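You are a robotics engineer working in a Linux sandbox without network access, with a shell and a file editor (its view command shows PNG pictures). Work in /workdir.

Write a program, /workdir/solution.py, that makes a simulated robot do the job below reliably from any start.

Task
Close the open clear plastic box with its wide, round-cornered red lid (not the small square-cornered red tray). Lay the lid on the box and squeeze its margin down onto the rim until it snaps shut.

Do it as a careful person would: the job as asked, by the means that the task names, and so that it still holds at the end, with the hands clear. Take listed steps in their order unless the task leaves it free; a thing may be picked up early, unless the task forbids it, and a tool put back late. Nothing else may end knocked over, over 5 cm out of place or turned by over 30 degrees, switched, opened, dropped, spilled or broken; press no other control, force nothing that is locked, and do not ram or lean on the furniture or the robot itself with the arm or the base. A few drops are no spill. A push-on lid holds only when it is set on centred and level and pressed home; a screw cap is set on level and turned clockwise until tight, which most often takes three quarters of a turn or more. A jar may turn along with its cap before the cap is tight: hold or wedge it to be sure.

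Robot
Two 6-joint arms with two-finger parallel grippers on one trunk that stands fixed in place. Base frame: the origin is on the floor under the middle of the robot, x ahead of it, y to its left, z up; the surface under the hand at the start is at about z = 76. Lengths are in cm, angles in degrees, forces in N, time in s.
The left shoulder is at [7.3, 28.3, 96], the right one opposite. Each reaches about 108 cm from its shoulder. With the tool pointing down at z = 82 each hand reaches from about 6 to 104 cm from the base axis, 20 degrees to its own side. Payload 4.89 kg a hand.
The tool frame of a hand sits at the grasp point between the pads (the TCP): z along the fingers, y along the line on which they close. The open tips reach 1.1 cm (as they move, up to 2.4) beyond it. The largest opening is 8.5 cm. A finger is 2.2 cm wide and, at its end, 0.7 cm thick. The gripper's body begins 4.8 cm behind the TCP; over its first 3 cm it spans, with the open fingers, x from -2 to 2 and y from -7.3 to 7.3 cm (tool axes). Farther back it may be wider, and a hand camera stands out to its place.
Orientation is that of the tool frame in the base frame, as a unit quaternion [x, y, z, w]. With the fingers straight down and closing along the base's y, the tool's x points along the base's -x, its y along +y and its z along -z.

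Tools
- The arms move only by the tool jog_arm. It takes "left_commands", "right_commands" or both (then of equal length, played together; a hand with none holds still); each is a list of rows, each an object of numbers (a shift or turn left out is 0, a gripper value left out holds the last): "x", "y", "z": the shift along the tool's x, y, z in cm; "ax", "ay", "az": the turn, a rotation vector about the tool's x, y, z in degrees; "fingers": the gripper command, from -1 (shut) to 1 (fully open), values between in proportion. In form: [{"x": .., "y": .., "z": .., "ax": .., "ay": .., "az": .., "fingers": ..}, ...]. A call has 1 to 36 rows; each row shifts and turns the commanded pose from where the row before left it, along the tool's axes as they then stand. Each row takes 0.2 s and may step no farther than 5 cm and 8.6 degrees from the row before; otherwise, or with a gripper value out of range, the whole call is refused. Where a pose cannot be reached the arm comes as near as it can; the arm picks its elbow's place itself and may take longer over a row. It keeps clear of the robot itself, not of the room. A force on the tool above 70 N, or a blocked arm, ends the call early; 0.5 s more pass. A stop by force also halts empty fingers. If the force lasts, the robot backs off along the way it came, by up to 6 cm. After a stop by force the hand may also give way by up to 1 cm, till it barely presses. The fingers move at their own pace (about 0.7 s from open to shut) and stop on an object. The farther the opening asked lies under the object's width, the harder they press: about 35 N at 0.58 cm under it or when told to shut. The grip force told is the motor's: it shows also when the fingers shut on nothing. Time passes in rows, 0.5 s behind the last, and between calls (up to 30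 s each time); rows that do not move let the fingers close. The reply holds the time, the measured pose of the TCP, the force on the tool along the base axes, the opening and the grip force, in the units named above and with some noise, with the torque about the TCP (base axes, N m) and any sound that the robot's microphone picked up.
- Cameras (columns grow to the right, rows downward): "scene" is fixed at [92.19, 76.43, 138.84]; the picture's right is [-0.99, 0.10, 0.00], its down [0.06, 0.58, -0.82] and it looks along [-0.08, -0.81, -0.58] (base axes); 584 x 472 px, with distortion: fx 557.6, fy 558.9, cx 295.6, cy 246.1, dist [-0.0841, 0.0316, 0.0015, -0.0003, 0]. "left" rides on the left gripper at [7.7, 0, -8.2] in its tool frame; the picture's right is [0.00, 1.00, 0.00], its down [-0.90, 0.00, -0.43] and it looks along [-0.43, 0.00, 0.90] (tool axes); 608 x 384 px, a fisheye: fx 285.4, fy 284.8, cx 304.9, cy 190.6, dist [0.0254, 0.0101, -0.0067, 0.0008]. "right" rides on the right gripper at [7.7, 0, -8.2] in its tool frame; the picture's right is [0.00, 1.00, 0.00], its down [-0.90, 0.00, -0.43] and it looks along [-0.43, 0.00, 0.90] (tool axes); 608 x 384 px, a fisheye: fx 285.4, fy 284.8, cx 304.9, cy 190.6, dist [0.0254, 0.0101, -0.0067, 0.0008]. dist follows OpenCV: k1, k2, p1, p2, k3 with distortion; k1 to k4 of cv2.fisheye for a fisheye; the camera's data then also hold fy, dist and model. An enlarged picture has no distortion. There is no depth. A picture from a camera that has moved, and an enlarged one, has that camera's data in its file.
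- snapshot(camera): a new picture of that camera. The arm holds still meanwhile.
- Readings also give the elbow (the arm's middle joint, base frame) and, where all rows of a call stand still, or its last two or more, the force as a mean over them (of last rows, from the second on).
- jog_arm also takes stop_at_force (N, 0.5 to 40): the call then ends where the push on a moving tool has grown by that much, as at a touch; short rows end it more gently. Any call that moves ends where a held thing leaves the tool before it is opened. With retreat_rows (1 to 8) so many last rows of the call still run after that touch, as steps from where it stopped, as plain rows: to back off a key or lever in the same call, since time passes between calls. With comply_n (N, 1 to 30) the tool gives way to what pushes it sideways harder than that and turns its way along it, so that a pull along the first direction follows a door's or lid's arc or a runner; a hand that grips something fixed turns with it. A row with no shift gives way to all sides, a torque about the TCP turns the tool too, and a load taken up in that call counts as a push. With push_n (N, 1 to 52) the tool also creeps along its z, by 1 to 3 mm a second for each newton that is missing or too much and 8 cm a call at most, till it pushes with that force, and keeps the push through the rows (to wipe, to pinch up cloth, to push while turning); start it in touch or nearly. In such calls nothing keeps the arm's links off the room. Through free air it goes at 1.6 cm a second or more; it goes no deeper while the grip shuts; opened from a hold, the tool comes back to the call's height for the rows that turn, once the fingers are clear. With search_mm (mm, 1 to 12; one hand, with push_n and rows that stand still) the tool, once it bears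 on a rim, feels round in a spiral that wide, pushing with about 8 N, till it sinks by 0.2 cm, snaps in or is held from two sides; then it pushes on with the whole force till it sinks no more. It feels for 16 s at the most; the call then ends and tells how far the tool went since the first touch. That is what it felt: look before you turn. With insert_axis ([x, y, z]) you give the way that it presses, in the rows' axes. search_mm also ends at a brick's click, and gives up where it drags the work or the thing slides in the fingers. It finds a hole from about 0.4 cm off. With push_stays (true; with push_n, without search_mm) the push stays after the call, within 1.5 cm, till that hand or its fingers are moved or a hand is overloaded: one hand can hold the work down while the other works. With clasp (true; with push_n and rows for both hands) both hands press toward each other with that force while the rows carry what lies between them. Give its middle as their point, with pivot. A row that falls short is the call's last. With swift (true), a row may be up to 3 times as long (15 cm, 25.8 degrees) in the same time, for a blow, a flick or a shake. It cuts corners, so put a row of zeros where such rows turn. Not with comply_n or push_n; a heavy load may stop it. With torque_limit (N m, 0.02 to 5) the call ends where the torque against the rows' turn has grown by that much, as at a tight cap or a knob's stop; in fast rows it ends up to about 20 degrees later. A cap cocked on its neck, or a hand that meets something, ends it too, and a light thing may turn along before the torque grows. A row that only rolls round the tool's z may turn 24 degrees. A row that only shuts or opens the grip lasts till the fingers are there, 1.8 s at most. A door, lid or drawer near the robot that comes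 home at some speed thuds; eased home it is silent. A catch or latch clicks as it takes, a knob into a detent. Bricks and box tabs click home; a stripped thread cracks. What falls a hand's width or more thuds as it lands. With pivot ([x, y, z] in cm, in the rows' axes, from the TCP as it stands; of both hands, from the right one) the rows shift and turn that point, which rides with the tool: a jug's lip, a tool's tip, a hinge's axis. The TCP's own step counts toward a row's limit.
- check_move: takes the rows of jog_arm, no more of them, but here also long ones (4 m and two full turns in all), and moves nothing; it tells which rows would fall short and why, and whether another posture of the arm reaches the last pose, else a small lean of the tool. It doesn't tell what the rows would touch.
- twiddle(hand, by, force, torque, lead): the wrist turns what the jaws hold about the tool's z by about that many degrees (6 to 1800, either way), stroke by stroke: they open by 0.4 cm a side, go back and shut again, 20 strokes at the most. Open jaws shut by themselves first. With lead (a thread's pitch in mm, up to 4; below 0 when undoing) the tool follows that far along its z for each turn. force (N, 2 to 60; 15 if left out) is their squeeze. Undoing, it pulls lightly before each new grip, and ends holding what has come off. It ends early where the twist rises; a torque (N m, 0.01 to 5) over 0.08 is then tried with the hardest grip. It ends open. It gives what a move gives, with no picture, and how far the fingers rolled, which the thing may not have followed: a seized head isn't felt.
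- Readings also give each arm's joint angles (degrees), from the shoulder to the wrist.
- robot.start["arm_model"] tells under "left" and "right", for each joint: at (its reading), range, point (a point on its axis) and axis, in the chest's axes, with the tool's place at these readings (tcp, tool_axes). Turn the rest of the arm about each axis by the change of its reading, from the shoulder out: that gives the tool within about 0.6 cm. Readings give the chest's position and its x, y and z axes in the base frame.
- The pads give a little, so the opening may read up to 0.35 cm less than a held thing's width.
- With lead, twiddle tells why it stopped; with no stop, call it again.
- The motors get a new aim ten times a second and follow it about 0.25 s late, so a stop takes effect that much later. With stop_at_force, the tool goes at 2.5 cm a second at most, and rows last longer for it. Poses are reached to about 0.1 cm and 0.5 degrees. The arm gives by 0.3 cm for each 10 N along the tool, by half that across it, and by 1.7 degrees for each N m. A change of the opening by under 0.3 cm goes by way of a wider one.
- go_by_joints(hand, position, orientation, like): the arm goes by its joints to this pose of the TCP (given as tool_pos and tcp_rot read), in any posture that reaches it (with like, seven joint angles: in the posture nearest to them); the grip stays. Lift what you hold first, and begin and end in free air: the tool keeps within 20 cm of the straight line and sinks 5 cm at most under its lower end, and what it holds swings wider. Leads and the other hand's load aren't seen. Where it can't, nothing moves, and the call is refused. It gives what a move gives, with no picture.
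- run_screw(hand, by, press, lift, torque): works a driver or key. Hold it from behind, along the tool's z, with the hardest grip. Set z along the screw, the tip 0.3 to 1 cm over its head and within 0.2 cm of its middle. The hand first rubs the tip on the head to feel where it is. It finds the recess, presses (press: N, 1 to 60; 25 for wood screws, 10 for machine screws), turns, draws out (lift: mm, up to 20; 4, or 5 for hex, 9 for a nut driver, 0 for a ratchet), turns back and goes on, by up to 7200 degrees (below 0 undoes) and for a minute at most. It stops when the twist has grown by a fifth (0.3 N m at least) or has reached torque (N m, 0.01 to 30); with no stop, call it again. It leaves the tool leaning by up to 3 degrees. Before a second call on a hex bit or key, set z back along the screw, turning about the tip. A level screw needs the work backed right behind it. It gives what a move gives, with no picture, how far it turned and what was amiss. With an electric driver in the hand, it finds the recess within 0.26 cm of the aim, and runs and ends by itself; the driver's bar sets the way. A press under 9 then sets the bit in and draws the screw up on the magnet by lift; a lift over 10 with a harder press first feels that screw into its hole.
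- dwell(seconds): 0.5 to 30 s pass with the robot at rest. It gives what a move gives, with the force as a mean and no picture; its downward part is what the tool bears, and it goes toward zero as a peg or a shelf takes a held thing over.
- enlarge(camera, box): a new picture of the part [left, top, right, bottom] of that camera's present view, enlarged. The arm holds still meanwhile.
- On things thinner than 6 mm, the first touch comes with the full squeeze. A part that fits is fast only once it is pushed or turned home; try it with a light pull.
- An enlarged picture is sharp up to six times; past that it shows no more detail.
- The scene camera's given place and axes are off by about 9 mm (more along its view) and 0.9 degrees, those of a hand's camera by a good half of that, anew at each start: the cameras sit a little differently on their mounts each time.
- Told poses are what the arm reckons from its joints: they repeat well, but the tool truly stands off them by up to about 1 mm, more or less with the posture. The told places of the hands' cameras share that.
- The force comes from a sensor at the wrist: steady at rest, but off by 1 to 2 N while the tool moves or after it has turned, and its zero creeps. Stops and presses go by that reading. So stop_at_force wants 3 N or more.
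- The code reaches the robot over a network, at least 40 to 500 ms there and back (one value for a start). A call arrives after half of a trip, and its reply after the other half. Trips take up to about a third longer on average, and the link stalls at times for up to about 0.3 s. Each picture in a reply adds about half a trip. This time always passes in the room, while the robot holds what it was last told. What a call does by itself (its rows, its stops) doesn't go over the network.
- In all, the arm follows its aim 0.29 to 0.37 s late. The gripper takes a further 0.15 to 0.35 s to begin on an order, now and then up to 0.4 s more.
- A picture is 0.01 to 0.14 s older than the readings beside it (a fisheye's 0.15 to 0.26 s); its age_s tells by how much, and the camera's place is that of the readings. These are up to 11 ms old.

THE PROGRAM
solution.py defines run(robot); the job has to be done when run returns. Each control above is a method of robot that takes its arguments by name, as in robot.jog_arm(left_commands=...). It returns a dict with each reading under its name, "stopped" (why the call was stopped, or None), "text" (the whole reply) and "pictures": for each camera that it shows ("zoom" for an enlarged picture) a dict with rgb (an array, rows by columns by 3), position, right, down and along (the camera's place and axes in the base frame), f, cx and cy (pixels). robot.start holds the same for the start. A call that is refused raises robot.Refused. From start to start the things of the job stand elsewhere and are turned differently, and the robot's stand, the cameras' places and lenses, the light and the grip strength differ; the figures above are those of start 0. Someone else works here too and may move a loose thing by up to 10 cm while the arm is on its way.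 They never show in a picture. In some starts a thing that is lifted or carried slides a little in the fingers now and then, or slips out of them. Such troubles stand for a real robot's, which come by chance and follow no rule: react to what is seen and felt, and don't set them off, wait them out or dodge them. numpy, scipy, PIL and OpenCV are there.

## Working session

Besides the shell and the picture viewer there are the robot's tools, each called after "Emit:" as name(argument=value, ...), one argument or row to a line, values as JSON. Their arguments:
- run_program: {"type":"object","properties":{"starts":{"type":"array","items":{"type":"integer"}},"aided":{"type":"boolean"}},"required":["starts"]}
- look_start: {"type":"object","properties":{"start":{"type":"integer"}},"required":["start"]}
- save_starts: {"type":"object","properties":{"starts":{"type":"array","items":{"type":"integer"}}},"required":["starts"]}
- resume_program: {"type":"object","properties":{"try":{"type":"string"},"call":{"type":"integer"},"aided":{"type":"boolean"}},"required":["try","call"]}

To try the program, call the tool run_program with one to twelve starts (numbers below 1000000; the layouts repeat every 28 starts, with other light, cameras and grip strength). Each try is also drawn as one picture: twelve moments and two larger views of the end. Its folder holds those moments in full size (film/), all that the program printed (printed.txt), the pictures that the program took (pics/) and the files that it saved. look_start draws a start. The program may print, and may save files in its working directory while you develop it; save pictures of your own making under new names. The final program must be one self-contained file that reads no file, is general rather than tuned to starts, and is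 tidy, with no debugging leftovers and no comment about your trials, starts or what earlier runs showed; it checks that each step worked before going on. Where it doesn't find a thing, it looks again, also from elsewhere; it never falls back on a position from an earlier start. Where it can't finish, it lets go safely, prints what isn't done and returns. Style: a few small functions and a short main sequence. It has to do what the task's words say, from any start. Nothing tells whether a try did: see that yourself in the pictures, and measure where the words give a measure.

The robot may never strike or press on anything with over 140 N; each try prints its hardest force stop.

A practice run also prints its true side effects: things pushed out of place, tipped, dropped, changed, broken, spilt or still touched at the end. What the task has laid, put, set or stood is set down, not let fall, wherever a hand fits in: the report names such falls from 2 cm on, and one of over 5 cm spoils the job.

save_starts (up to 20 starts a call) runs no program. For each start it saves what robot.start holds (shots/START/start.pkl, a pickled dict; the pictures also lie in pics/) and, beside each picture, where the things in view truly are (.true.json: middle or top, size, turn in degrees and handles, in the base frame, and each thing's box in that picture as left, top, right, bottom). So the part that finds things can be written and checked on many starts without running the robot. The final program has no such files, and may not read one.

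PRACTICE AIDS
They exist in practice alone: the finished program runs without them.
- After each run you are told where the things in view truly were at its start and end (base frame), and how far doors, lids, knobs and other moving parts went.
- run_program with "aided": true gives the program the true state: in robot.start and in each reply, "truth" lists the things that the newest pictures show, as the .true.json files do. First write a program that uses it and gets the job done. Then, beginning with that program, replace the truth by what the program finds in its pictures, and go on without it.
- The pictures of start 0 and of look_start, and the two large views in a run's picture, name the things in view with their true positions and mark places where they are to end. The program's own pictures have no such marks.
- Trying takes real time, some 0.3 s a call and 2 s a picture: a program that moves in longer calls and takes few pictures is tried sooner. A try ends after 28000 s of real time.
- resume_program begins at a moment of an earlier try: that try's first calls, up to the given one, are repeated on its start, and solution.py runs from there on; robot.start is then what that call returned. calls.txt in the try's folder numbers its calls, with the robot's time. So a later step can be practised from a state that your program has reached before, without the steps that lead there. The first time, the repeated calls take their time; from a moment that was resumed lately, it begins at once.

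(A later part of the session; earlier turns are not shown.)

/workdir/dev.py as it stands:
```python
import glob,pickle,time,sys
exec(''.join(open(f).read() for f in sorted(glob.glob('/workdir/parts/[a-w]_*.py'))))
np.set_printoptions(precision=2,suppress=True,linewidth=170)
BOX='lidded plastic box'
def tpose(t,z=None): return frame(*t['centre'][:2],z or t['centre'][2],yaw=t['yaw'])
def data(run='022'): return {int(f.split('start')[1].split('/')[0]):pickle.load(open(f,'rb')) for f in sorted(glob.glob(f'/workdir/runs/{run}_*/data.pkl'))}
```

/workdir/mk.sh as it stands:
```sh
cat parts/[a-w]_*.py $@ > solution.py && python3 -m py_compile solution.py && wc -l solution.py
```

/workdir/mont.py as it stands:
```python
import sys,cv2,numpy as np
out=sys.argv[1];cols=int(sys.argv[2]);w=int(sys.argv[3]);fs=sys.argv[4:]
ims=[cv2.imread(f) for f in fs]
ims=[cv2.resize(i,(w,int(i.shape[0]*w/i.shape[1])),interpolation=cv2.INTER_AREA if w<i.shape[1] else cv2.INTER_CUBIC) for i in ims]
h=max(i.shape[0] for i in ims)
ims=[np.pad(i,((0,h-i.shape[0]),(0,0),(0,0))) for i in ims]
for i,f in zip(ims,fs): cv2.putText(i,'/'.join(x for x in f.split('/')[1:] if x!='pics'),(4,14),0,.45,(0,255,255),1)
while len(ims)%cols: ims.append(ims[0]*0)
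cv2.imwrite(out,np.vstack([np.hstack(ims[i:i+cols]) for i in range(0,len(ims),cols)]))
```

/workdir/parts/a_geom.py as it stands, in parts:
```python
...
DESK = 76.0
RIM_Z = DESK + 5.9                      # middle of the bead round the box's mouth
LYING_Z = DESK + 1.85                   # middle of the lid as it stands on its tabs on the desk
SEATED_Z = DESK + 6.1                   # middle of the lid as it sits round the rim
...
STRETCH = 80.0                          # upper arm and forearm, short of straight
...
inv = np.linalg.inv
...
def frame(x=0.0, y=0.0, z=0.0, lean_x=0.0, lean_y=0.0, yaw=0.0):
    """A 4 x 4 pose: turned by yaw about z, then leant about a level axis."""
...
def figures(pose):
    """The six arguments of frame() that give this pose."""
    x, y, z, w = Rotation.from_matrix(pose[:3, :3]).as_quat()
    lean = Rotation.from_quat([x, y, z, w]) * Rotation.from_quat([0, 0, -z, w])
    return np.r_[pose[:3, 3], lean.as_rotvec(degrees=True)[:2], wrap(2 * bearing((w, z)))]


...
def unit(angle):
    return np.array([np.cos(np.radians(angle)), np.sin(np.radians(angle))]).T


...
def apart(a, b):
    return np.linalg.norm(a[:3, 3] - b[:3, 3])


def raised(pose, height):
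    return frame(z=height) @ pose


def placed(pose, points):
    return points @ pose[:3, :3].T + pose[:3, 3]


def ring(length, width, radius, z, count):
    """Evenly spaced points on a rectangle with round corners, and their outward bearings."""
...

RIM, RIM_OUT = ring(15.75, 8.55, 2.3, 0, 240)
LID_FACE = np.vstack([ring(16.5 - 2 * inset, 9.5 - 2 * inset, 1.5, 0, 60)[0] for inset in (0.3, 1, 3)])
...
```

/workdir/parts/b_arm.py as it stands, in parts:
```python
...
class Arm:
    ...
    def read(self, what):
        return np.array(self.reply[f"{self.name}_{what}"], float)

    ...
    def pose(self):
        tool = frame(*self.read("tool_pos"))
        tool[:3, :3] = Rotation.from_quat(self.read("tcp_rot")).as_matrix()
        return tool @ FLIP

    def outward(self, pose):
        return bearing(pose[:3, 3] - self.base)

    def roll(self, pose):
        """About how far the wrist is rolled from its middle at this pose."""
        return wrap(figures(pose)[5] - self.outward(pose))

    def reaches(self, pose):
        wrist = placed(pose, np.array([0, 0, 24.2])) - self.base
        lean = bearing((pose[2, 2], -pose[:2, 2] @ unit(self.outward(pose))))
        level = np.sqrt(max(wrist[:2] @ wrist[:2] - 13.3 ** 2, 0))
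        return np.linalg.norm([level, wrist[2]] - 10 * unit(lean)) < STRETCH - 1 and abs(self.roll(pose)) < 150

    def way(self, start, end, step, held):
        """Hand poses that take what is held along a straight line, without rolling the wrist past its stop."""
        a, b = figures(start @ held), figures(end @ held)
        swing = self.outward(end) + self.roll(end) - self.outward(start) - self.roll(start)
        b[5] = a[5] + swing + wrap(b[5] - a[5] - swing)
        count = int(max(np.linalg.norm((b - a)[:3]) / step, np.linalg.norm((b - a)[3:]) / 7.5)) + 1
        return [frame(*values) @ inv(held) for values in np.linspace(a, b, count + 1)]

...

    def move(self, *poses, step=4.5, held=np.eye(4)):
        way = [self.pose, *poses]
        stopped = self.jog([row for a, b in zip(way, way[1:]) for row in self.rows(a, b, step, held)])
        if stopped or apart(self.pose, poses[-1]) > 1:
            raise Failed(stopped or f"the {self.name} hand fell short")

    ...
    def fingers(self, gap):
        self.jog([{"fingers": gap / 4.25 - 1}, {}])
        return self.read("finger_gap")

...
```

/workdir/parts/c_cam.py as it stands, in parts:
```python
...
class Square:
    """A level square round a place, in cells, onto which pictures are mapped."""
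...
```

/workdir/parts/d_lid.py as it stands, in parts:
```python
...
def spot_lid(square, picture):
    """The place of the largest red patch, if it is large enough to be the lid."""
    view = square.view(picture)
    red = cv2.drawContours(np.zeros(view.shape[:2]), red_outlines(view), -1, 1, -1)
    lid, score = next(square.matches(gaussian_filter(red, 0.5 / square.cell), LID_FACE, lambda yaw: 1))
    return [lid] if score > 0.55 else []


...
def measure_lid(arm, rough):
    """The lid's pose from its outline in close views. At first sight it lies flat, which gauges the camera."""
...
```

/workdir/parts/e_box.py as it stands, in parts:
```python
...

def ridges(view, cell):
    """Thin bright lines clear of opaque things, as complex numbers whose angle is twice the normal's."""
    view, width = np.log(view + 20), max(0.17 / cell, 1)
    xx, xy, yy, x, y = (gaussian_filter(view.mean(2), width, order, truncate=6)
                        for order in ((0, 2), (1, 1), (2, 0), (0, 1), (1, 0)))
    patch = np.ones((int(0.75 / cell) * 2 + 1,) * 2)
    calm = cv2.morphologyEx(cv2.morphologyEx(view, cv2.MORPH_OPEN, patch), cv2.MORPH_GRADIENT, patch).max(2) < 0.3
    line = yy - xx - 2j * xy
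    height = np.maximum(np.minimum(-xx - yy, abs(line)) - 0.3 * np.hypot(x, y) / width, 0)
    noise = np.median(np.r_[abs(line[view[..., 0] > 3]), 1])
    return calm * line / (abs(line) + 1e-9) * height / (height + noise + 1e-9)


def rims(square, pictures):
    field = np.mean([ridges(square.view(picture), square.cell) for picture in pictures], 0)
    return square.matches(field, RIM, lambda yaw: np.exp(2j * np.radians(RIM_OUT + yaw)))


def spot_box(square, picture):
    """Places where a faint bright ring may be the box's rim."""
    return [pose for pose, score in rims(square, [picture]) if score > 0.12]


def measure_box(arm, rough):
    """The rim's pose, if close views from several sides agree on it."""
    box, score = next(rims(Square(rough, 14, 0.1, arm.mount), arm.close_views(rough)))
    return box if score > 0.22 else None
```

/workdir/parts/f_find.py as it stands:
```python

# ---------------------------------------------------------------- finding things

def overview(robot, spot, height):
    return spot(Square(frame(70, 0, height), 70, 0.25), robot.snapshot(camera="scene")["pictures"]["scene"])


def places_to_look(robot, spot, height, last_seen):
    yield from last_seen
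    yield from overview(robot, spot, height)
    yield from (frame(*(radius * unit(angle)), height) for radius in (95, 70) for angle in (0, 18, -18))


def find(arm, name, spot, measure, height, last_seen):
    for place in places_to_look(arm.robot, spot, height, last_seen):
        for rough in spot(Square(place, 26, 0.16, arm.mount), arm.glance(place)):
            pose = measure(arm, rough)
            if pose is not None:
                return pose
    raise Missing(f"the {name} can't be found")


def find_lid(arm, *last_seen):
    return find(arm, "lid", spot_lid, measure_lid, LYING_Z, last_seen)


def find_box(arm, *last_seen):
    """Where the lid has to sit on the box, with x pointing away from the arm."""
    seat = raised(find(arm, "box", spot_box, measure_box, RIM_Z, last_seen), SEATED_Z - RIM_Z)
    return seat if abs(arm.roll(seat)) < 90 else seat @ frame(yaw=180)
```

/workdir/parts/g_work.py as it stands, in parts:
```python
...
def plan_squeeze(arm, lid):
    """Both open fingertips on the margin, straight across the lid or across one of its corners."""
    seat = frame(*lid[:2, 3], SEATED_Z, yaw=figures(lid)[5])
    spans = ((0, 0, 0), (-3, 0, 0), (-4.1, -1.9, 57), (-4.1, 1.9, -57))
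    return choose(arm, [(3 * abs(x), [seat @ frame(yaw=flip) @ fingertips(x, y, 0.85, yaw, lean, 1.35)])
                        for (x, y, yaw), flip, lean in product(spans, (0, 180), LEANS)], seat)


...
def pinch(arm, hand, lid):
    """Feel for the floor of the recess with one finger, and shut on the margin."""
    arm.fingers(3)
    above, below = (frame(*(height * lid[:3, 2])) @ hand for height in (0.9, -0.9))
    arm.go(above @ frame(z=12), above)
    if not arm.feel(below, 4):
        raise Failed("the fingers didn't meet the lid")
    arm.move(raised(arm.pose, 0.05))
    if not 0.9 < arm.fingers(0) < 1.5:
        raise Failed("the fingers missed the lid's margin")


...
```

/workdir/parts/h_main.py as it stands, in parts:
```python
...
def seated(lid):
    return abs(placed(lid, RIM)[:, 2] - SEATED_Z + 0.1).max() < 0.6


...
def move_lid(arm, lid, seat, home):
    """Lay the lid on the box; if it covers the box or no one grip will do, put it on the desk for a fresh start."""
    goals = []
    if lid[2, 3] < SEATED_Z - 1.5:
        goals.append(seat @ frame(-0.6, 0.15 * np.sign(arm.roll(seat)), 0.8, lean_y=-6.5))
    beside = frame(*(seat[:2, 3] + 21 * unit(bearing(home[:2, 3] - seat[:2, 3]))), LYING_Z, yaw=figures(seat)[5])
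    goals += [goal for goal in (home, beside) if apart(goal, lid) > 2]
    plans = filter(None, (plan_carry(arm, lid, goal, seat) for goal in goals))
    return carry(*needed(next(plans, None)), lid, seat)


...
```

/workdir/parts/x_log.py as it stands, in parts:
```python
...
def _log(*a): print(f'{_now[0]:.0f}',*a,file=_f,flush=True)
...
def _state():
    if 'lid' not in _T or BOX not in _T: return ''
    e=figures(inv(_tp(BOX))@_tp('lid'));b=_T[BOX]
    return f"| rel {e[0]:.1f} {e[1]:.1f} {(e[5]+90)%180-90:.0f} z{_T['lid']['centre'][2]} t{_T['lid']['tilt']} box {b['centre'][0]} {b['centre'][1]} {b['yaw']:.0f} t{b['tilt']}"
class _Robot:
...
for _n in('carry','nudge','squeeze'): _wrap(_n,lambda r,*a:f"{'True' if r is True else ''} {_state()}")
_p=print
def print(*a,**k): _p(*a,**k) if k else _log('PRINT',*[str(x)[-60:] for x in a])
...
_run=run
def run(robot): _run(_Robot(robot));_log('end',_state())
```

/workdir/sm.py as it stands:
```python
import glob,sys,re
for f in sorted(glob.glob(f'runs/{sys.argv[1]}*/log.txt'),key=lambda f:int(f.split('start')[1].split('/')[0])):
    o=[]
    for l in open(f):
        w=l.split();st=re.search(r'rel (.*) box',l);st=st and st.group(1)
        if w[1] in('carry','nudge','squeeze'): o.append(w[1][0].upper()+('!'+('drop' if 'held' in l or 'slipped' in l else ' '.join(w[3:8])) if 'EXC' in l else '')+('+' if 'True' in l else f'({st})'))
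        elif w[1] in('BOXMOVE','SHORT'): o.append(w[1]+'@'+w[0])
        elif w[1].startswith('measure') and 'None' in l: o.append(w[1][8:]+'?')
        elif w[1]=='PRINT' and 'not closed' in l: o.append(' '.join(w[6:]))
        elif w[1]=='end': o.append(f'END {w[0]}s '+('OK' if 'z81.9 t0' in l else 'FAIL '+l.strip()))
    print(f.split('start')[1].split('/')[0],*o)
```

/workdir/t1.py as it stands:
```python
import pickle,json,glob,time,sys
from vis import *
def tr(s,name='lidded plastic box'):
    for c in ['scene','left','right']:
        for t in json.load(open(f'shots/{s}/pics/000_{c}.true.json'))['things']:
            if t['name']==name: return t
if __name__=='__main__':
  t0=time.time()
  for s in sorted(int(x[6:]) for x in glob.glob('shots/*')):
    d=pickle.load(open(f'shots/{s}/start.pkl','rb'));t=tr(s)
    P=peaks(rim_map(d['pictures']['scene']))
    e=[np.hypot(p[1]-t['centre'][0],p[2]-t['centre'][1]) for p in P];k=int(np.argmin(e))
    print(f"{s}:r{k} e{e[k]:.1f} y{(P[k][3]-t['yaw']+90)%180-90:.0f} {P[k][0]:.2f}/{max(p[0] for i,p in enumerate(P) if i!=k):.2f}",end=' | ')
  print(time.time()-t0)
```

```bash
cd /workdir
python3 - <<'E'
def sub(f,a,b):
    s=open(f).read();assert a in s,a;open(f,'w').write(s.replace(a,b))
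sub('parts/g_work.py','raised(arm.pose, 0.05)','raised(arm.pose, 0.15)')
sub('parts/g_work.py','3.5)\n    arm.fingers(3)','3.5)\n    arm.fingers(1.8)')
sub('parts/h_main.py','0.15 * np.sign(arm.roll(seat))','0')
sub('parts/f_find.py','''    return find(arm, "lid", spot_lid, measure_lid, LYING_Z, last_seen)
''','''    lid = find(arm, "lid", spot_lid, measure_lid, LYING_Z, last_seen)
    return level(lid, LYING_Z) if lies_at(lid, LYING_Z) else lid
''')
sub('parts/a_geom.py','def placed','''def level(pose, z):
    return frame(*pose[:2, 3], z, yaw=figures(pose)[5])


def placed''')
sub('parts/f_find.py','def find_lid','''def lies_at(lid, z):
    """Whether the lid is level at that height."""
    return abs(placed(lid, RIM)[:, 2] - z).max() < 0.6


def find_lid''')
sub('parts/h_main.py','return abs(placed(lid, RIM)[:, 2] - SEATED_Z + 0.1).max() < 0.6','return lies_at(lid, SEATED_Z - 0.1)')
sub('parts/g_work.py','frame(*lid[:2, 3], SEATED_Z, yaw=figures(lid)[5])','level(lid, SEATED_Z)')
sub('parts/x_log.py',"def run(robot): _run(_Robot(robot));_log('end',_state())","""def run(robot):
    import traceback
    try: _run(_Robot(robot))
    except Exception: traceback.print_exc(file=open('err.txt','w'));_p('CRASH')
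    _log('end',_state())""")
E
cat > ed.py <<'E'
def sub(f,a,b):
    f='/workdir/parts/'+f;s=open(f).read();assert s.count(a)==1,(s.count(a),a);open(f,'w').write(s.replace(a,b))
E
sh mk.sh parts/x_log.py
```

```text
610 solution.py
```

Emit:
run_program(
  starts=[1,3,9,11,13,14,15,21],
  aided=true,
)

```text
start 1: the program ran to its end; ended at 119 s after 61 calls; force stops 0; side effects: none; picture: runs/039_start1/film.png
truly, at the start (base frame, cm): lidded plastic box middle [96.0, 8.9, 79.0], turned -174.0 degrees; lid middle [84.9, -11.3, 77.8], turned -135.0 degrees; brass hex nut middle [72.8, -40.3, 78.5], turned -133.0 degrees; flat digital scale tare button middle [82.7, -32.4, 77.9], slid to -0.0 (shut 0.0, open 0.2); M8 thread gauge middle [72.8, -40.3, 77.7], turned -133.0 degrees; M6 thread gauge middle [67.2, -45.9, 77.7], turned -136.0 degrees; flat digital scale middle [92.6, -34.6, 76.9], turned -135.0 degrees
truly, at the end (base frame, cm): lidded plastic box middle [96.7, 8.9, 79.0], turned -174.0 degrees; thin hex bolt middle [59.6, -53.5, 77.8], turned -135.0 degrees; thick hex bolt middle [54.9, -58.2, 78.2], turned -135.0 degrees; beech bolt stand middle [57.3, -55.9, 77.2], turned -135.0 degrees; M6 thread gauge middle [67.2, -45.9, 77.7], turned -136.0 degrees; brass hex nut middle [72.8, -40.3, 78.5], turned -133.0 degrees; marker pen middle [65.8, -58.7, 76.9], turned -127.0 degrees; M8 thread gauge middle [72.8, -40.3, 77.7], turned -133.0 degrees
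truly, parts that move: flat digital scale tare button slides from 0 (shut) to 2 (open) mm: -0 at the start, -0 to -0 on the way, -0 at the end

start 3: the program ran to its end; ended at 147 s after 63 calls; force stops 0; side effects: none; picture: runs/039_start3/film.png
truly, at the start (base frame, cm): lidded plastic box middle [84.1, 6.2, 79.0], turned 51.0 degrees; brass hex nut middle [72.8, -40.3, 78.5], turned -133.0 degrees; M8 thread gauge middle [72.8, -40.3, 77.7], turned -133.0 degrees; flat digital scale tare button middle [82.7, -32.4, 77.9], slid to -0.0 (shut 0.0, open 0.2); M6 thread gauge middle [67.2, -45.9, 77.7], turned -136.0 degrees; lid middle [84.9, -11.3, 77.8], turned -135.0 degrees; thin hex bolt middle [59.6, -53.5, 77.8], turned -135.0 degrees; beech bolt stand middle [57.3, -55.9, 77.2], turned -135.0 degrees; flat digital scale middle [92.6, -34.6, 76.9], turned -135.0 degrees; thick hex bolt middle [54.9, -58.2, 78.2], turned -135.0 degrees; marker pen middle [65.8, -58.7, 76.9], turned -127.0 degrees; bench sponge middle [84.2, -51.6, 77.6]
truly, at the end (base frame, cm): lidded plastic box middle [84.4, 6.5, 79.0], turned 51.0 degrees; thin hex bolt middle [59.6, -53.5, 77.8], turned -135.0 degrees; thick hex bolt middle [54.9, -58.2, 78.2], turned -135.0 degrees; beech bolt stand middle [57.3, -55.9, 77.2], turned -135.0 degrees; M6 thread gauge middle [67.2, -45.9, 77.7], turned -136.0 degrees; brass hex nut middle [72.8, -40.3, 78.5], turned -133.0 degrees; marker pen middle [65.8, -58.7, 76.9], turned -127.0 degrees; M8 thread gauge middle [72.8, -40.3, 77.7], turned -133.0 degrees
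truly, parts that move: flat digital scale tare button slides from 0 (shut) to 2 (open) mm: -0 at the start, -0 to -0 on the way, -0 at the end

start 9: the program ran to its end; ended at 120 s after 61 calls; force stops 0; side effects: none; picture: runs/039_start9/film.png
truly, at the start (base frame, cm): lidded plastic box middle [99.1, -2.5, 79.0], turned 49.0 degrees; brass hex nut middle [69.3, -43.8, 78.5], turned -133.0 degrees; M8 thread gauge middle [69.3, -43.8, 77.7], turned -133.0 degrees; flat digital scale tare button middle [79.1, -36.0, 77.9], slid to -0.0 (shut 0.0, open 0.2); M6 thread gauge middle [63.6, -49.5, 77.7], turned -136.0 degrees; lid middle [81.3, -14.8, 77.8], turned -135.0 degrees; thin hex bolt middle [56.1, -57.0, 77.8], turned -135.0 degrees; beech bolt stand middle [53.8, -59.4, 77.2], turned -135.0 degrees; flat digital scale middle [89.1, -38.2, 76.9], turned -135.0 degrees; thick hex bolt middle [51.4, -61.7, 78.2], turned -135.0 degrees; bench sponge middle [80.6, -55.1, 77.6]; marker pen middle [62.2, -62.2, 76.9], turned -127.0 degrees
truly, at the end (base frame, cm): lidded plastic box middle [99.7, -2.0, 79.0], turned 47.0 degrees; thin hex bolt middle [56.1, -57.0, 77.8], turned -135.0 degrees; M6 thread gauge middle [63.6, -49.5, 77.7], turned -136.0 degrees; thick hex bolt middle [51.4, -61.7, 78.2], turned -135.0 degrees; beech bolt stand middle [53.8, -59.4, 77.2], turned -135.0 degrees; brass hex nut middle [69.3, -43.8, 78.5], turned -133.0 degrees; M8 thread gauge middle [69.3, -43.8, 77.7], turned -133.0 degrees; marker pen middle [62.2, -62.2, 76.9], turned -127.0 degrees; flat digital scale tare button middle [79.1, -36.0, 77.9], slid to -0.0 (shut 0.0, open 0.2)
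truly, parts that move: flat digital scale tare button slides from 0 (shut) to 2 (open) mm: -0 at the start, -0 to -0 on the way, -0 at the end; top tool pedestal drawer slides from 0 (shut) to 455 (open) mm: 0 at the start, 0 to 0 on the way, 0 at the end

start 11: the program ran to its end; ended at 162 s after 84 calls; force stops 0; side effects: none; picture: runs/039_start11/film.png
truly, at the start (base frame, cm): lidded plastic box middle [107.8, 24.7, 79.0], turned 27.0 degrees; lid middle [81.3, -7.8, 77.8], turned -135.0 degrees; brass hex nut middle [69.3, -36.8, 78.5], turned -133.0 degrees; M8 thread gauge middle [69.3, -36.8, 77.7], turned -133.0 degrees; flat digital scale tare button middle [79.1, -28.9, 77.9], slid to -0.0 (shut 0.0, open 0.2); M6 thread gauge middle [63.6, -42.4, 77.7], turned -136.0 degrees
truly, at the end (base frame, cm): lidded plastic box middle [108.3, 25.0, 79.0], turned 27.0 degrees; thick hex bolt middle [51.4, -54.7, 78.2], turned -135.0 degrees; beech bolt stand middle [53.7, -52.3, 77.2], turned -135.0 degrees; M6 thread gauge middle [63.6, -42.4, 77.7], turned -136.0 degrees; marker pen middle [62.2, -55.1, 76.9], turned -127.0 degrees; M8 thread gauge middle [69.3, -36.8, 77.7], turned -133.0 degrees; bench sponge middle [80.6, -48.1, 77.6]
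truly, parts that move: flat digital scale tare button slides from 0 (shut) to 2 (open) mm: -0 at the start, -0 to -0 on the way, -0 at the end

start 13: the program ran to its end; ended at 113 s after 61 calls; force stops 0; side effects: none; picture: runs/039_start13/film.png
truly, at the start (base frame, cm): lidded plastic box middle [100.3, 16.7, 79.0], turned 79.0 degrees; brass hex nut middle [69.3, -36.8, 78.5], turned -133.0 degrees; flat digital scale tare button middle [79.1, -28.9, 77.9], slid to -0.0 (shut 0.0, open 0.2); M8 thread gauge middle [69.3, -36.8, 77.7], turned -133.0 degrees; M6 thread gauge middle [63.6, -42.4, 77.7], turned -136.0 degrees; lid middle [81.3, -7.8, 77.8], turned -135.0 degrees; flat digital scale middle [89.1, -31.1, 76.9], turned -135.0 degrees; thin hex bolt middle [56.1, -50.0, 77.8], turned -135.0 degrees; bench sponge middle [80.6, -48.1, 77.6]; beech bolt stand middle [53.7, -52.3, 77.2], turned -135.0 degrees; marker pen middle [62.2, -55.1, 76.9], turned -127.0 degrees; glass cleaner bottle trigger middle [90.6, -55.3, 94.0], turned to -0.0 degrees (shut 0.0, open 20.0); thick hex bolt middle [51.4, -54.7, 78.2], turned -135.0 degrees; glass cleaner bottle middle [89.1, -58.0, 87.2], turned -120.0 degrees
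truly, at the end (base frame, cm): lidded plastic box middle [100.2, 15.8, 79.0], turned 79.0 degrees; thick hex bolt middle [51.4, -54.7, 78.2], turned -135.0 degrees; beech bolt stand middle [53.7, -52.3, 77.2], turned -135.0 degrees; M6 thread gauge middle [63.6, -42.4, 77.7], turned -136.0 degrees; marker pen middle [62.2, -55.1, 76.9], turned -127.0 degrees; brass hex nut middle [69.3, -36.8, 78.5], turned -133.0 degrees; M8 thread gauge middle [69.3, -36.8, 77.7], turned -133.0 degrees; bench sponge middle [80.6, -48.1, 77.6]
truly, parts that move: flat digital scale tare button slides from 0 (shut) to 2 (open) mm: -0 at the start, -0 to -0 on the way, -0 at the end; glass cleaner bottle trigger turns from 0 (shut) to 20 (open) degrees: -0 at the start, -0 to -0 on the way, -0 at the end

start 14: the program ran to its end; ended at 124 s after 61 calls; force stops 0; side effects: none; picture: runs/039_start14/film.png
truly, at the start (base frame, cm): lidded plastic box middle [108.1, 29.8, 79.0], turned -177.0 degrees; brass hex nut middle [72.8, -33.2, 78.5], turned -133.0 degrees; M8 thread gauge middle [72.8, -33.2, 77.7], turned -133.0 degrees; flat digital scale tare button middle [82.7, -25.4, 77.9], slid to -0.0 (shut 0.0, open 0.2); M6 thread gauge middle [67.2, -38.9, 77.7], turned -136.0 degrees; lid middle [84.9, -4.2, 77.8], turned -135.0 degrees; thin hex bolt middle [59.6, -46.4, 77.8], turned -135.0 degrees; beech bolt stand middle [57.3, -48.8, 77.2], turned -135.0 degrees; flat digital scale middle [92.6, -27.6, 76.9], turned -135.0 degrees; thick hex bolt middle [54.9, -51.1, 78.2], turned -135.0 degrees; bench sponge middle [84.2, -44.5, 77.6]; marker pen middle [65.8, -51.6, 76.9], turned -127.0 degrees
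truly, at the end (base frame, cm): lidded plastic box middle [108.8, 29.8, 79.0], turned -177.0 degrees; thick hex bolt middle [54.9, -51.1, 78.2], turned -135.0 degrees; beech bolt stand middle [57.3, -48.8, 77.2], turned -135.0 degrees; M6 thread gauge middle [67.2, -38.9, 77.7], turned -136.0 degrees; marker pen middle [65.8, -51.6, 76.9], turned -127.0 degrees; M8 thread gauge middle [72.8, -33.2, 77.7], turned -133.0 degrees
truly, parts that move: flat digital scale tare button slides from 0 (shut) to 2 (open) mm: -0 at the start, -0 to -0 on the way, -0 at the end

start 15: the program ran to its end; ended at 327 s after 213 calls; force stops 0; side effects: none; picture: runs/039_start15/film.png
truly, at the start (base frame, cm): lidded plastic box middle [104.4, 13.6, 79.0], turned 130.0 degrees; brass hex nut middle [69.3, -36.8, 78.5], turned -133.0 degrees; M8 thread gauge middle [69.3, -36.8, 77.7], turned -133.0 degrees; lid middle [81.3, -7.8, 77.8], turned -135.0 degrees; flat digital scale tare button middle [79.1, -28.9, 77.9], slid to -0.0 (shut 0.0, open 0.2); M6 thread gauge middle [63.6, -42.4, 77.7], turned -136.0 degrees
truly, at the end (base frame, cm): lidded plastic box middle [105.0, 13.1, 79.0], turned 131.0 degrees; thick hex bolt middle [51.4, -54.7, 78.2], turned -135.0 degrees; beech bolt stand middle [53.7, -52.3, 77.2], turned -135.0 degrees; M6 thread gauge middle [63.6, -42.4, 77.7], turned -136.0 degrees; marker pen middle [62.2, -55.2, 76.9], turned -127.0 degrees; M8 thread gauge middle [69.3, -36.8, 77.7], turned -133.0 degrees
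truly, parts that move: flat digital scale tare button slides from 0 (shut) to 2 (open) mm: -0 at the start, -0 to -0 on the way, -0 at the end

start 21: the program ran to its end; ended at 142 s after 65 calls; force stops 0; side effects: none; picture: runs/039_start21/film.png
truly, at the start (base frame, cm): lidded plastic box middle [93.0, -0.2, 79.0], turned -85.0 degrees; brass hex nut middle [69.3, -43.8, 78.5], turned -133.0 degrees; flat digital scale tare button middle [79.1, -36.0, 77.9], slid to -0.0 (shut 0.0, open 0.2); M8 thread gauge middle [69.3, -43.8, 77.7], turned -133.0 degrees; lid middle [81.3, -14.8, 77.8], turned -135.0 degrees; M6 thread gauge middle [63.6, -49.5, 77.7], turned -136.0 degrees; flat digital scale middle [89.1, -38.2, 76.9], turned -135.0 degrees; thin hex bolt middle [56.1, -57.0, 77.8], turned -135.0 degrees; bench sponge middle [80.6, -55.1, 77.6]; beech bolt stand middle [53.8, -59.4, 77.2], turned -135.0 degrees; thick hex bolt middle [51.4, -61.7, 78.2], turned -135.0 degrees; marker pen middle [62.2, -62.2, 76.9], turned -127.0 degrees
truly, at the end (base frame, cm): lidded plastic box middle [93.1, -1.3, 79.0], turned -85.0 degrees; thin hex bolt middle [56.1, -57.0, 77.8], turned -135.0 degrees; M6 thread gauge middle [63.6, -49.5, 77.7], turned -136.0 degrees; thick hex bolt middle [51.4, -61.7, 78.2], turned -135.0 degrees; beech bolt stand middle [53.8, -59.4, 77.2], turned -135.0 degrees; brass hex nut middle [69.3, -43.8, 78.5], turned -133.0 degrees; M8 thread gauge middle [69.3, -43.8, 77.7], turned -133.0 degrees; marker pen middle [62.2, -62.2, 76.9], turned -127.0 degrees; flat digital scale tare button middle [79.1, -36.0, 77.9], slid to -0.0 (shut 0.0, open 0.2)
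truly, parts that move: flat digital scale tare button slides from 0 (shut) to 2 (open) mm: -0 at the start, -0 to -0 on the way, -0 at the end
```

```bash
cd /workdir && python3 sm.py 039
```

```text
1 C(0.4 0.1 0 z82.9 t7) N(0.0 0.0 0 z82.1 t0) S+ END 119s OK
3 C(-0.7 0.2 0 z83.0 t10) N(0.0 -0.0 0 z82.1 t0) S+ END 147s OK
9 C(-0.2 0.1 0 z82.5 t4) N(-0.0 0.0 0 z82.1 t0) S+ END 120s OK
11 C!drop(-19.5 -8.3 8 z77.8 t0) C(-0.5 0.0 0 z82.8 t7) N(0.0 0.0 0 z82.1 t0) S+ END 162s OK
13 C(0.2 0.0 0 z82.5 t4) N(0.0 0.0 0 z82.1 t0) S+ END 113s OK
14 C(0.6 -0.0 -1 z82.8 t7) N(0.0 -0.0 0 z82.1 t0) S+ END 124s OK
15 SHORT@38 C!the left hand fell short(-1.5 31.5 -85 z77.8 t0) SHORT@66 C!the left hand fell short(-1.5 31.5 -85 z77.8 t0) SHORT@93 C!the left hand fell short(-1.5 31.5 -85 z77.8 t0) SHORT@121 C!the left hand fell short(-1.5 31.5 -85 z77.8 t0) SHORT@148 C!the left hand fell short(-1.5 31.5 -85 z77.8 t0) SHORT@175 C!the left hand fell short(-1.5 31.5 -85 z77.8 t0) SHORT@202 C!the left hand fell short(-1.5 31.5 -85 z77.8 t0) SHORT@230 C!the left hand fell short(-1.5 31.5 -85 z77.8 t0) C(0.5 0.4 -1 z83.0 t10) N(0.0 0.0 0 z82.1 t0) S+ END 327s OK
21 C(-0.1 0.0 0 z82.5 t4) N(0.0 -0.0 0 z82.1 t0) S+ END 142s OK
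```

```bash
cd /workdir && grep -e SHORT -e choose runs/039_start15/log.txt | head -4 | cut -c1-200; sed -n 19,26p runs/039_start15/calls.txt | tr '\n' ';'; grep -h measure_box runs/039*/log.txt | cut -d'[' -f2 | awk '{print $1,$2,$6}' | tr '\n' ' '
```

```text
33 choose left tilt27 roll-102 tilt33 roll-33 at [ 0.3 -4.3]
38 SHORT [ 6.6  6.8 12.3  2.3 -9.1  8.1] [  78.   -5.   82.  -19.   19. -135.] [  13.    71.6    0.     5.7   71.    71.5 -115.2]
61 choose left tilt27 roll-102 tilt33 roll-33 at [ 0.3 -4.3]
66 SHORT [ 6.7  6.9 12.4  2.4 -8.9  8.2] [  78.   -5.   82.  -19.   19. -135.] [  13.    73.5    0.     1.7   68.8   71.6 -115. ]
19 33.4 s jog_arm;20 33.5 s enlarge;21 36.1 s jog_arm;22 38.4 s jog_arm;23 39.9 s jog_arm;24 41.6 s jog_arm;25 41.7 s snapshot;26 43.6 s jog_arm;-0.1 0.1 0.1] 0.0 0.2 -0.4] -0.0 0.2 -0.3] -0.3 -0.0 1.0] -0.0 -0.1 -0.2] -0.1 0.0 -0.5] -0.0 -0.0 -0.3] -0.1 0.0 -0.3] -0.0 -0.0 0.1] -0.0 -0.0 0.3] -0.0 -0.1 0.3] -0.0 -0.0 -0.4] -0.1 -0.0 -0.6] -0.0 0.0 -0.7] 0.3 -0.1 -0.3] -0.2 0.1 -0.3] 0.2 0.1 -2.2] 
```

```bash
cd /workdir
python3 - <<'E'
from ed import sub
sub('b_arm.py','''    def reaches(self, pose):
        wrist''','''    def excess(self, pose):
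        """How far this pose lies beyond the arm's stretch."""
        wrist''')
sub('b_arm.py','''        level = np.sqrt(max(wrist[:2] @ wrist[:2] - 13.3 ** 2, 0))
        return np.linalg.norm([level, wrist[2]] - 10 * unit(lean)) < STRETCH - 1 and abs(self.roll(pose)) < 150
''','''        ahead = np.sqrt(max(wrist[:2] @ wrist[:2] - 13.3 ** 2, 0))
        return np.linalg.norm([ahead, wrist[2]] - 10 * unit(lean)) - STRETCH

    def reaches(self, pose):
        return self.excess(pose) < -1 and abs(self.roll(pose)) < 150

    def drawn_in(self, pose):
        return frame(*(-max(self.excess(pose), 0) * unit(self.outward(pose)))) @ pose
''')
sub('b_arm.py','np.linalg.norm((b - a)[3:]) / 7.5)','np.linalg.norm((b - a)[3:] / [4, 4, 8]))')
sub('b_arm.py','[frame(*values) @ inv(held) for','[self.drawn_in(frame(*values) @ inv(held)) for')
sub('b_arm.py','step=4.5','step=4.0')
sub('x_log.py','_p=print','''_rims=rims
def rims(sq,pics):
    R=list(_rims(sq,pics));_log('rims',len(pics),*[f'{r[1]:.2f}' for r in R]);return iter(R)
_p=print''')
E
cat > rp.py <<'E'
from dev import *
import json,os
def pics(d):
    out=[]
    for f in sorted(glob.glob(d+'/pics/*.png')):
        j=json.load(open(f[:-4]+'.json'));j['rgb']=cv2.imread(f)[...,::-1];out.append((os.path.basename(f)[:-4],j))
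    return out
E
ls runs/039_start9/pics | head -30 | tr '\n' ' '; python3 mont.py my/m.png 3 400 $(ls runs/039_start9/pics/*zoom.png | sed -n '4,9p')
```

```text
000_left.json 000_left.png 000_right.json 000_right.png 000_scene.json 000_scene.png 003_scene.json 003_scene.png 004_scene.json 004_scene.png 007_right.json 007_right.png 009_zoom.json 009_zoom.png 012_zoom.json 012_zoom.png 015_zoom.json 015_zoom.png 017_right.json 017_right.png 019_zoom.json 019_zoom.png 022_zoom.json 022_zoom.png 025_zoom.json 025_zoom.png 038_right.json 038_right.png 040_zoom.json 040_zoom.png 
```

View /workdir/my/m.png

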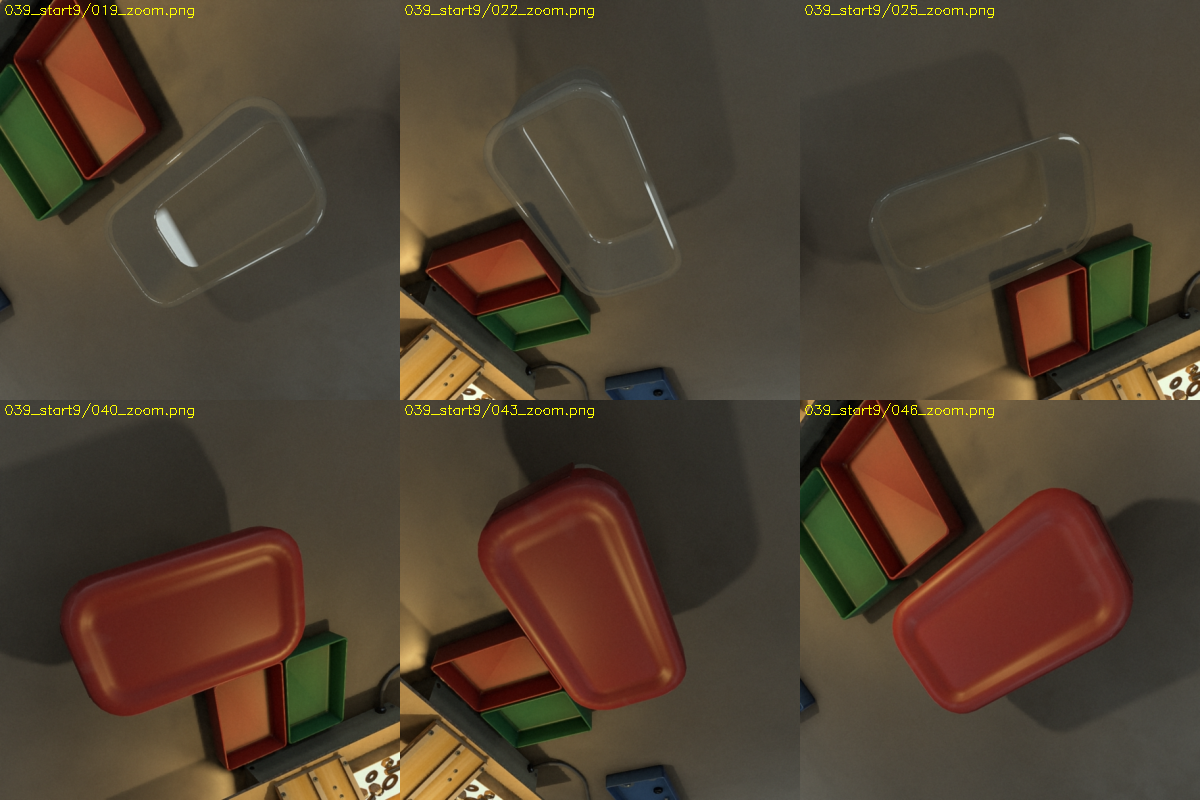

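```bash
cd /workdir && cat > mkds.py <<'E'
from rp import *
from t1 import tr
class A:
    def __init__(s): s.mount=np.zeros(3)
    def close_views(s,r): return s.v
DS=pickle.load(open('my/ds.pkl','rb')) if os.path.exists('my/ds.pkl') else {}
for d in sorted(glob.glob('runs/*')):
    n,s=int(d[5:8]),int(d.split('start')[1])
    if n<33 or n in(34,35,37,38) or s in DS: continue
    P=pics(d);Z=[p for k,p in P if 'zoom' in k];G=[p for k,p in P[3:] if 'left' in k or 'right' in k];S=[p for k,p in P[3:] if 'scene' in k]
    if len(Z)<6 or not S: continue
    a=A();a.v=Z[:3];r=spot_lid(Square(frame(70,0,LYING_Z),70,.5),S[0])
    if not r or measure_lid(a,r[0]) is None: print('nolid',d);continue
    DS[s]=dict(mount=a.mount,views=Z[3:6],glance=G[1],scene=S[0],truth=tr(s%28))
pickle.dump(DS,open('my/ds.pkl','wb'));print(sorted(DS))
E
python3 mkds.py; cat > t11.py <<'E'
from dev import *
import dev
from multiprocessing import Pool
DS=pickle.load(open('my/ds.pkl','rb'))
def ridges2(view, cell,t=.3,w=.17,e=.3,k=1,p=.75):
    view, width = np.log(view + 20), max(w / cell, 1)
    xx, xy, yy, x, y = (gaussian_filter(view.mean(2), width, order, truncate=6) for order in ((0, 2), (1, 1), (2, 0), (0, 1), (1, 0)))
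    patch = np.ones((int(p / cell) * 2 + 1,) * 2)
    calm = cv2.morphologyEx(cv2.morphologyEx(view, cv2.MORPH_OPEN, patch), cv2.MORPH_GRADIENT, patch).max(2) < t
    line = yy - xx - 2j * xy
    height = np.maximum(np.minimum(-xx - yy, abs(line)) - e * np.hypot(x, y) / width, 0)
    noise = np.median(np.r_[abs(line[view[..., 0] > 3]), 1])
    return calm * line / (abs(line) + 1e-9) * height / (height + k*noise + 1e-9)
def one(a):
    s,par=a;par=dict(par);d=DS[s];dz=par.pop('dz',0);ds=par.pop('ds',0);r=par.pop('r',2.3)
    dev.ridges=lambda v,c:ridges2(v,c,**par);dev.RIM,dev.RIM_OUT=ring(15.75+ds,8.55+ds,r,0,240)
    T=tpose(d['truth'],RIM_Z+dz);R=list(rims(Square(T,20,.1,d['mount']),d['views']))
    e=figures(inv(T)@R[0][0]);return e[0],e[1],(e[5]+90)%180-90,R[0][1],R[1][1]
if __name__=='__main__':
  with Pool(8) as pool:
    for par in eval(sys.argv[1]):
        E=np.array(pool.map(one,[(s,par) for s in DS]))
        print(par,'rms',np.sqrt((E[:,:3]**2).mean(0)),'max',abs(E[:,:3]).max(0),'score',E[:,3].mean().round(2),np.sort(E[:,3])[:3],'false',E[:,4].max().round(2))
E
nproc; time python3 t11.py "[{},{'t':.6},{'t':9},{'t':9,'w':.13},{'t':9,'w':.21},{'t':9,'e':0},{'t':9,'k':.5},{'t':9,'dz':.2},{'t':9,'dz':-.2},{'t':9,'ds':.15},{'t':9,'ds':-.15},{'t':9,'r':2},{'t':9,'r':2.6}]"
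```

```text
[0, 1, 3, 7, 9, 11, 13, 14, 15, 20, 21, 26]
2
{} rms [0.14 0.1  0.72] max [0.24 0.16 2.18] score 0.54 [0.39 0.45 0.5 ] false 0.23
{'t': 0.6} rms [0.14 0.1  0.66] max [0.24 0.16 1.99] score 0.55 [0.4  0.47 0.5 ] false 0.2
{'t': 9} rms [0.14 0.11 0.56] max [0.24 0.16 1.4 ] score 0.57 [0.5  0.5  0.51] false 0.31
{'t': 9, 'w': 0.13} rms [0.17 0.11 0.59] max [0.35 0.17 1.13] score 0.51 [0.45 0.46 0.47] false 0.29
{'t': 9, 'w': 0.21} rms [0.12 0.11 0.59] max [0.23 0.16 1.42] score 0.61 [0.49 0.52 0.55] false 0.32
{'t': 9, 'e': 0} rms [0.12 0.11 0.62] max [0.23 0.17 1.69] score 0.64 [0.54 0.56 0.59] false 0.36
{'t': 9, 'k': 0.5} rms [0.14 0.11 0.58] max [0.23 0.16 1.47] score 0.62 [0.54 0.55 0.56] false 0.33
{'t': 9, 'dz': 0.2} rms [0.21 0.16 0.53] max [0.4  0.24 1.28] score 0.47 [0.4  0.41 0.41] false 0.31
{'t': 9, 'dz': -0.2} rms [0.11 0.09 0.57] max [0.22 0.17 1.56] score 0.69 [0.58 0.58 0.67] false 0.29
{'t': 9, 'ds': 0.15} rms [0.26 0.17 0.87] max [0.48 0.37 1.75] score 0.42 [0.39 0.39 0.41] false 0.3
{'t': 9, 'ds': -0.15} rms [0.1  0.12 0.52] max [0.19 0.2  1.46] score 0.75 [0.62 0.65 0.72] false 0.27
{'t': 9, 'r': 2} rms [0.23 0.11 0.5 ] max [0.42 0.16 1.3 ] score 0.52 [0.44 0.44 0.47] false 0.31
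{'t': 9, 'r': 2.6} rms [0.12 0.11 0.54] max [0.25 0.17 1.46] score 0.63 [0.53 0.54 0.59] false 0.32
real	1m25.744s
user	2m44.980s
sys	0m1.704s
```

```bash
cd /workdir && python3 t11.py "[dict(t=9,ds=ds,r=r,dz=dz) for ds,r,dz in [(-.2,2.45,0),(-.3,2.4,0),(-.2,2.6,0),(-.3,2.2,0),(-.3,2.4,.15),(-.15,2.5,-.15),(-.4,2.35,.15)]]+[dict(t=t,ds=-.25,r=2.4) for t in(.3,.6,1)]"
```

```text
{'t': 9, 'ds': -0.2, 'r': 2.45, 'dz': 0} rms [0.1  0.13 0.52] max [0.19 0.22 1.51] score 0.78 [0.63 0.7  0.75] false 0.26
{'t': 9, 'ds': -0.3, 'r': 2.4, 'dz': 0} rms [0.11 0.14 0.43] max [0.2  0.24 1.24] score 0.76 [0.63 0.72 0.73] false 0.26
{'t': 9, 'ds': -0.2, 'r': 2.6, 'dz': 0} rms [0.11 0.13 0.49] max [0.19 0.23 1.44] score 0.76 [0.62 0.7  0.73] false 0.26
{'t': 9, 'ds': -0.3, 'r': 2.2, 'dz': 0} rms [0.11 0.14 0.47] max [0.19 0.23 1.27] score 0.77 [0.64 0.72 0.75] false 0.27
{'t': 9, 'ds': -0.3, 'r': 2.4, 'dz': 0.15} rms [0.13 0.17 0.44] max [0.23 0.27 1.26] score 0.75 [0.6  0.7  0.71] false 0.27
{'t': 9, 'ds': -0.15, 'r': 2.5, 'dz': -0.15} rms [0.1  0.11 0.49] max [0.18 0.18 1.46] score 0.79 [0.65 0.72 0.76] false 0.26
{'t': 9, 'ds': -0.4, 'r': 2.35, 'dz': 0.15} rms [0.14 0.17 0.46] max [0.26 0.28 1.28] score 0.7 [0.58 0.66 0.67] false 0.28
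{'t': 0.3, 'ds': -0.25, 'r': 2.4} rms [0.11 0.13 0.45] max [0.19 0.23 1.28] score 0.75 [0.49 0.62 0.72] false 0.23
{'t': 0.6, 'ds': -0.25, 'r': 2.4} rms [0.11 0.13 0.47] max [0.19 0.23 1.37] score 0.75 [0.5  0.66 0.72] false 0.2
{'t': 1, 'ds': -0.25, 'r': 2.4} rms [0.11 0.13 0.47] max [0.19 0.23 1.38] score 0.77 [0.59 0.7  0.72] false 0.21
```

```bash
cd /workdir && python3 - <<'E'
from ed import sub
sub('a_geom.py','ring(15.75, 8.55, 2.3','ring(15.55, 8.35, 2.4')
sub('a_geom.py','DESK + 5.9 ','DESK + 5.75')
sub('e_box.py','score > 0.22','score > 0.36')
E
cat > t12.py <<'E'
from t11 import *
from t1 import tr
def two(a):
    s,t=a;dev.ridges=lambda v,c:ridges2(v,c,t=t)
    p=pickle.load(open(f'shots/{s}/start.pkl','rb'))['pictures']['scene'];T=tpose(tr(s),RIM_Z)
    R=list(rims(Square(frame(70,0,RIM_Z),70,.25),[p]));k=[i for i,r in enumerate(R) if apart(r[0],T)<7]
    return (k[0],R[k[0]][1]) if k else (9,0)
def three(a):
    s,t=a;dev.ridges=lambda v,c:ridges2(v,c,t=t);d=DS[s];T=tpose(d['truth'],RIM_Z)
    R=list(rims(Square(T,26,.16,d['mount']),[d['glance']]));return apart(R[0][0],T),R[0][1],R[1][1]
S=sorted(int(x[6:]) for x in glob.glob('shots/*'))
with Pool(2) as pool:
    for t in(.3,.6,1):
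        E=np.array(pool.map(two,[(s,t) for s in S]));G=np.array(pool.map(three,[(s,t) for s in DS]))
        print(t,[(s,int(e[0])) for s,e in zip(S,E) if e[0]],np.sort(E[:,1])[:6],'glance',G.min(0),G.max(0))
E
time python3 t12.py
```

```text
0.3 [(39, 2)] [0.27 0.3  0.34 0.39 0.4  0.4 ] glance [0.03 0.2  0.12] [0.4  0.79 0.26]
0.6 [(6, 1), (12, 1), (16, 9), (17, 1), (27, 1), (39, 9), (41, 1), (45, 1), (49, 1), (50, 1), (54, 9), (71, 1)] [0.   0.   0.   0.34 0.39 0.4 ] glance [0.03 0.22 0.18] [12.46  0.79  0.5 ]
1 [(6, 1), (12, 1), (16, 9), (17, 1), (27, 2), (39, 9), (41, 2), (45, 1), (49, 1), (50, 1), (53, 1), (54, 9), (71, 1), (110, 2)] [0.   0.   0.   0.34 0.39 0.4 ] glance [0.03 0.3  0.22] [0.4  0.79 0.5 ]
real	3m45.051s
user	6m43.649s
sys	0m18.509s
```

```bash
cd /workdir && python3 - <<'E'
from ed import sub
sub('e_box.py','def ridges(view, cell):','def ridges(view, cell, clutter):')
sub('e_box.py','''    calm = cv2.morphologyEx(cv2.morphologyEx(view, cv2.MORPH_OPEN, patch), cv2.MORPH_GRADIENT, patch).max(2) < 0.3
''','''    calm = cv2.morphologyEx(cv2.morphologyEx(view, cv2.MORPH_OPEN, patch), cv2.MORPH_GRADIENT, patch).max(2) < clutter
''')
sub('e_box.py','def rims(square, pictures):','def rims(square, pictures, clutter):')
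sub('e_box.py','square.cell) for picture','square.cell, clutter) for picture')
sub('e_box.py','[picture]) if score > 0.12','[picture], 0.3) if score > 0.15')
sub('e_box.py','arm.close_views(rough)))','arm.close_views(rough), 1.0))')
sub('e_box.py','score > 0.36','score > 0.4')
sub('x_log.py','def rims(sq,pics):','def rims(sq,pics,c):')
sub('x_log.py','_rims(sq,pics)','_rims(sq,pics,c)')
E
sh mk.sh parts/x_log.py
```

```text
620 solution.py
```

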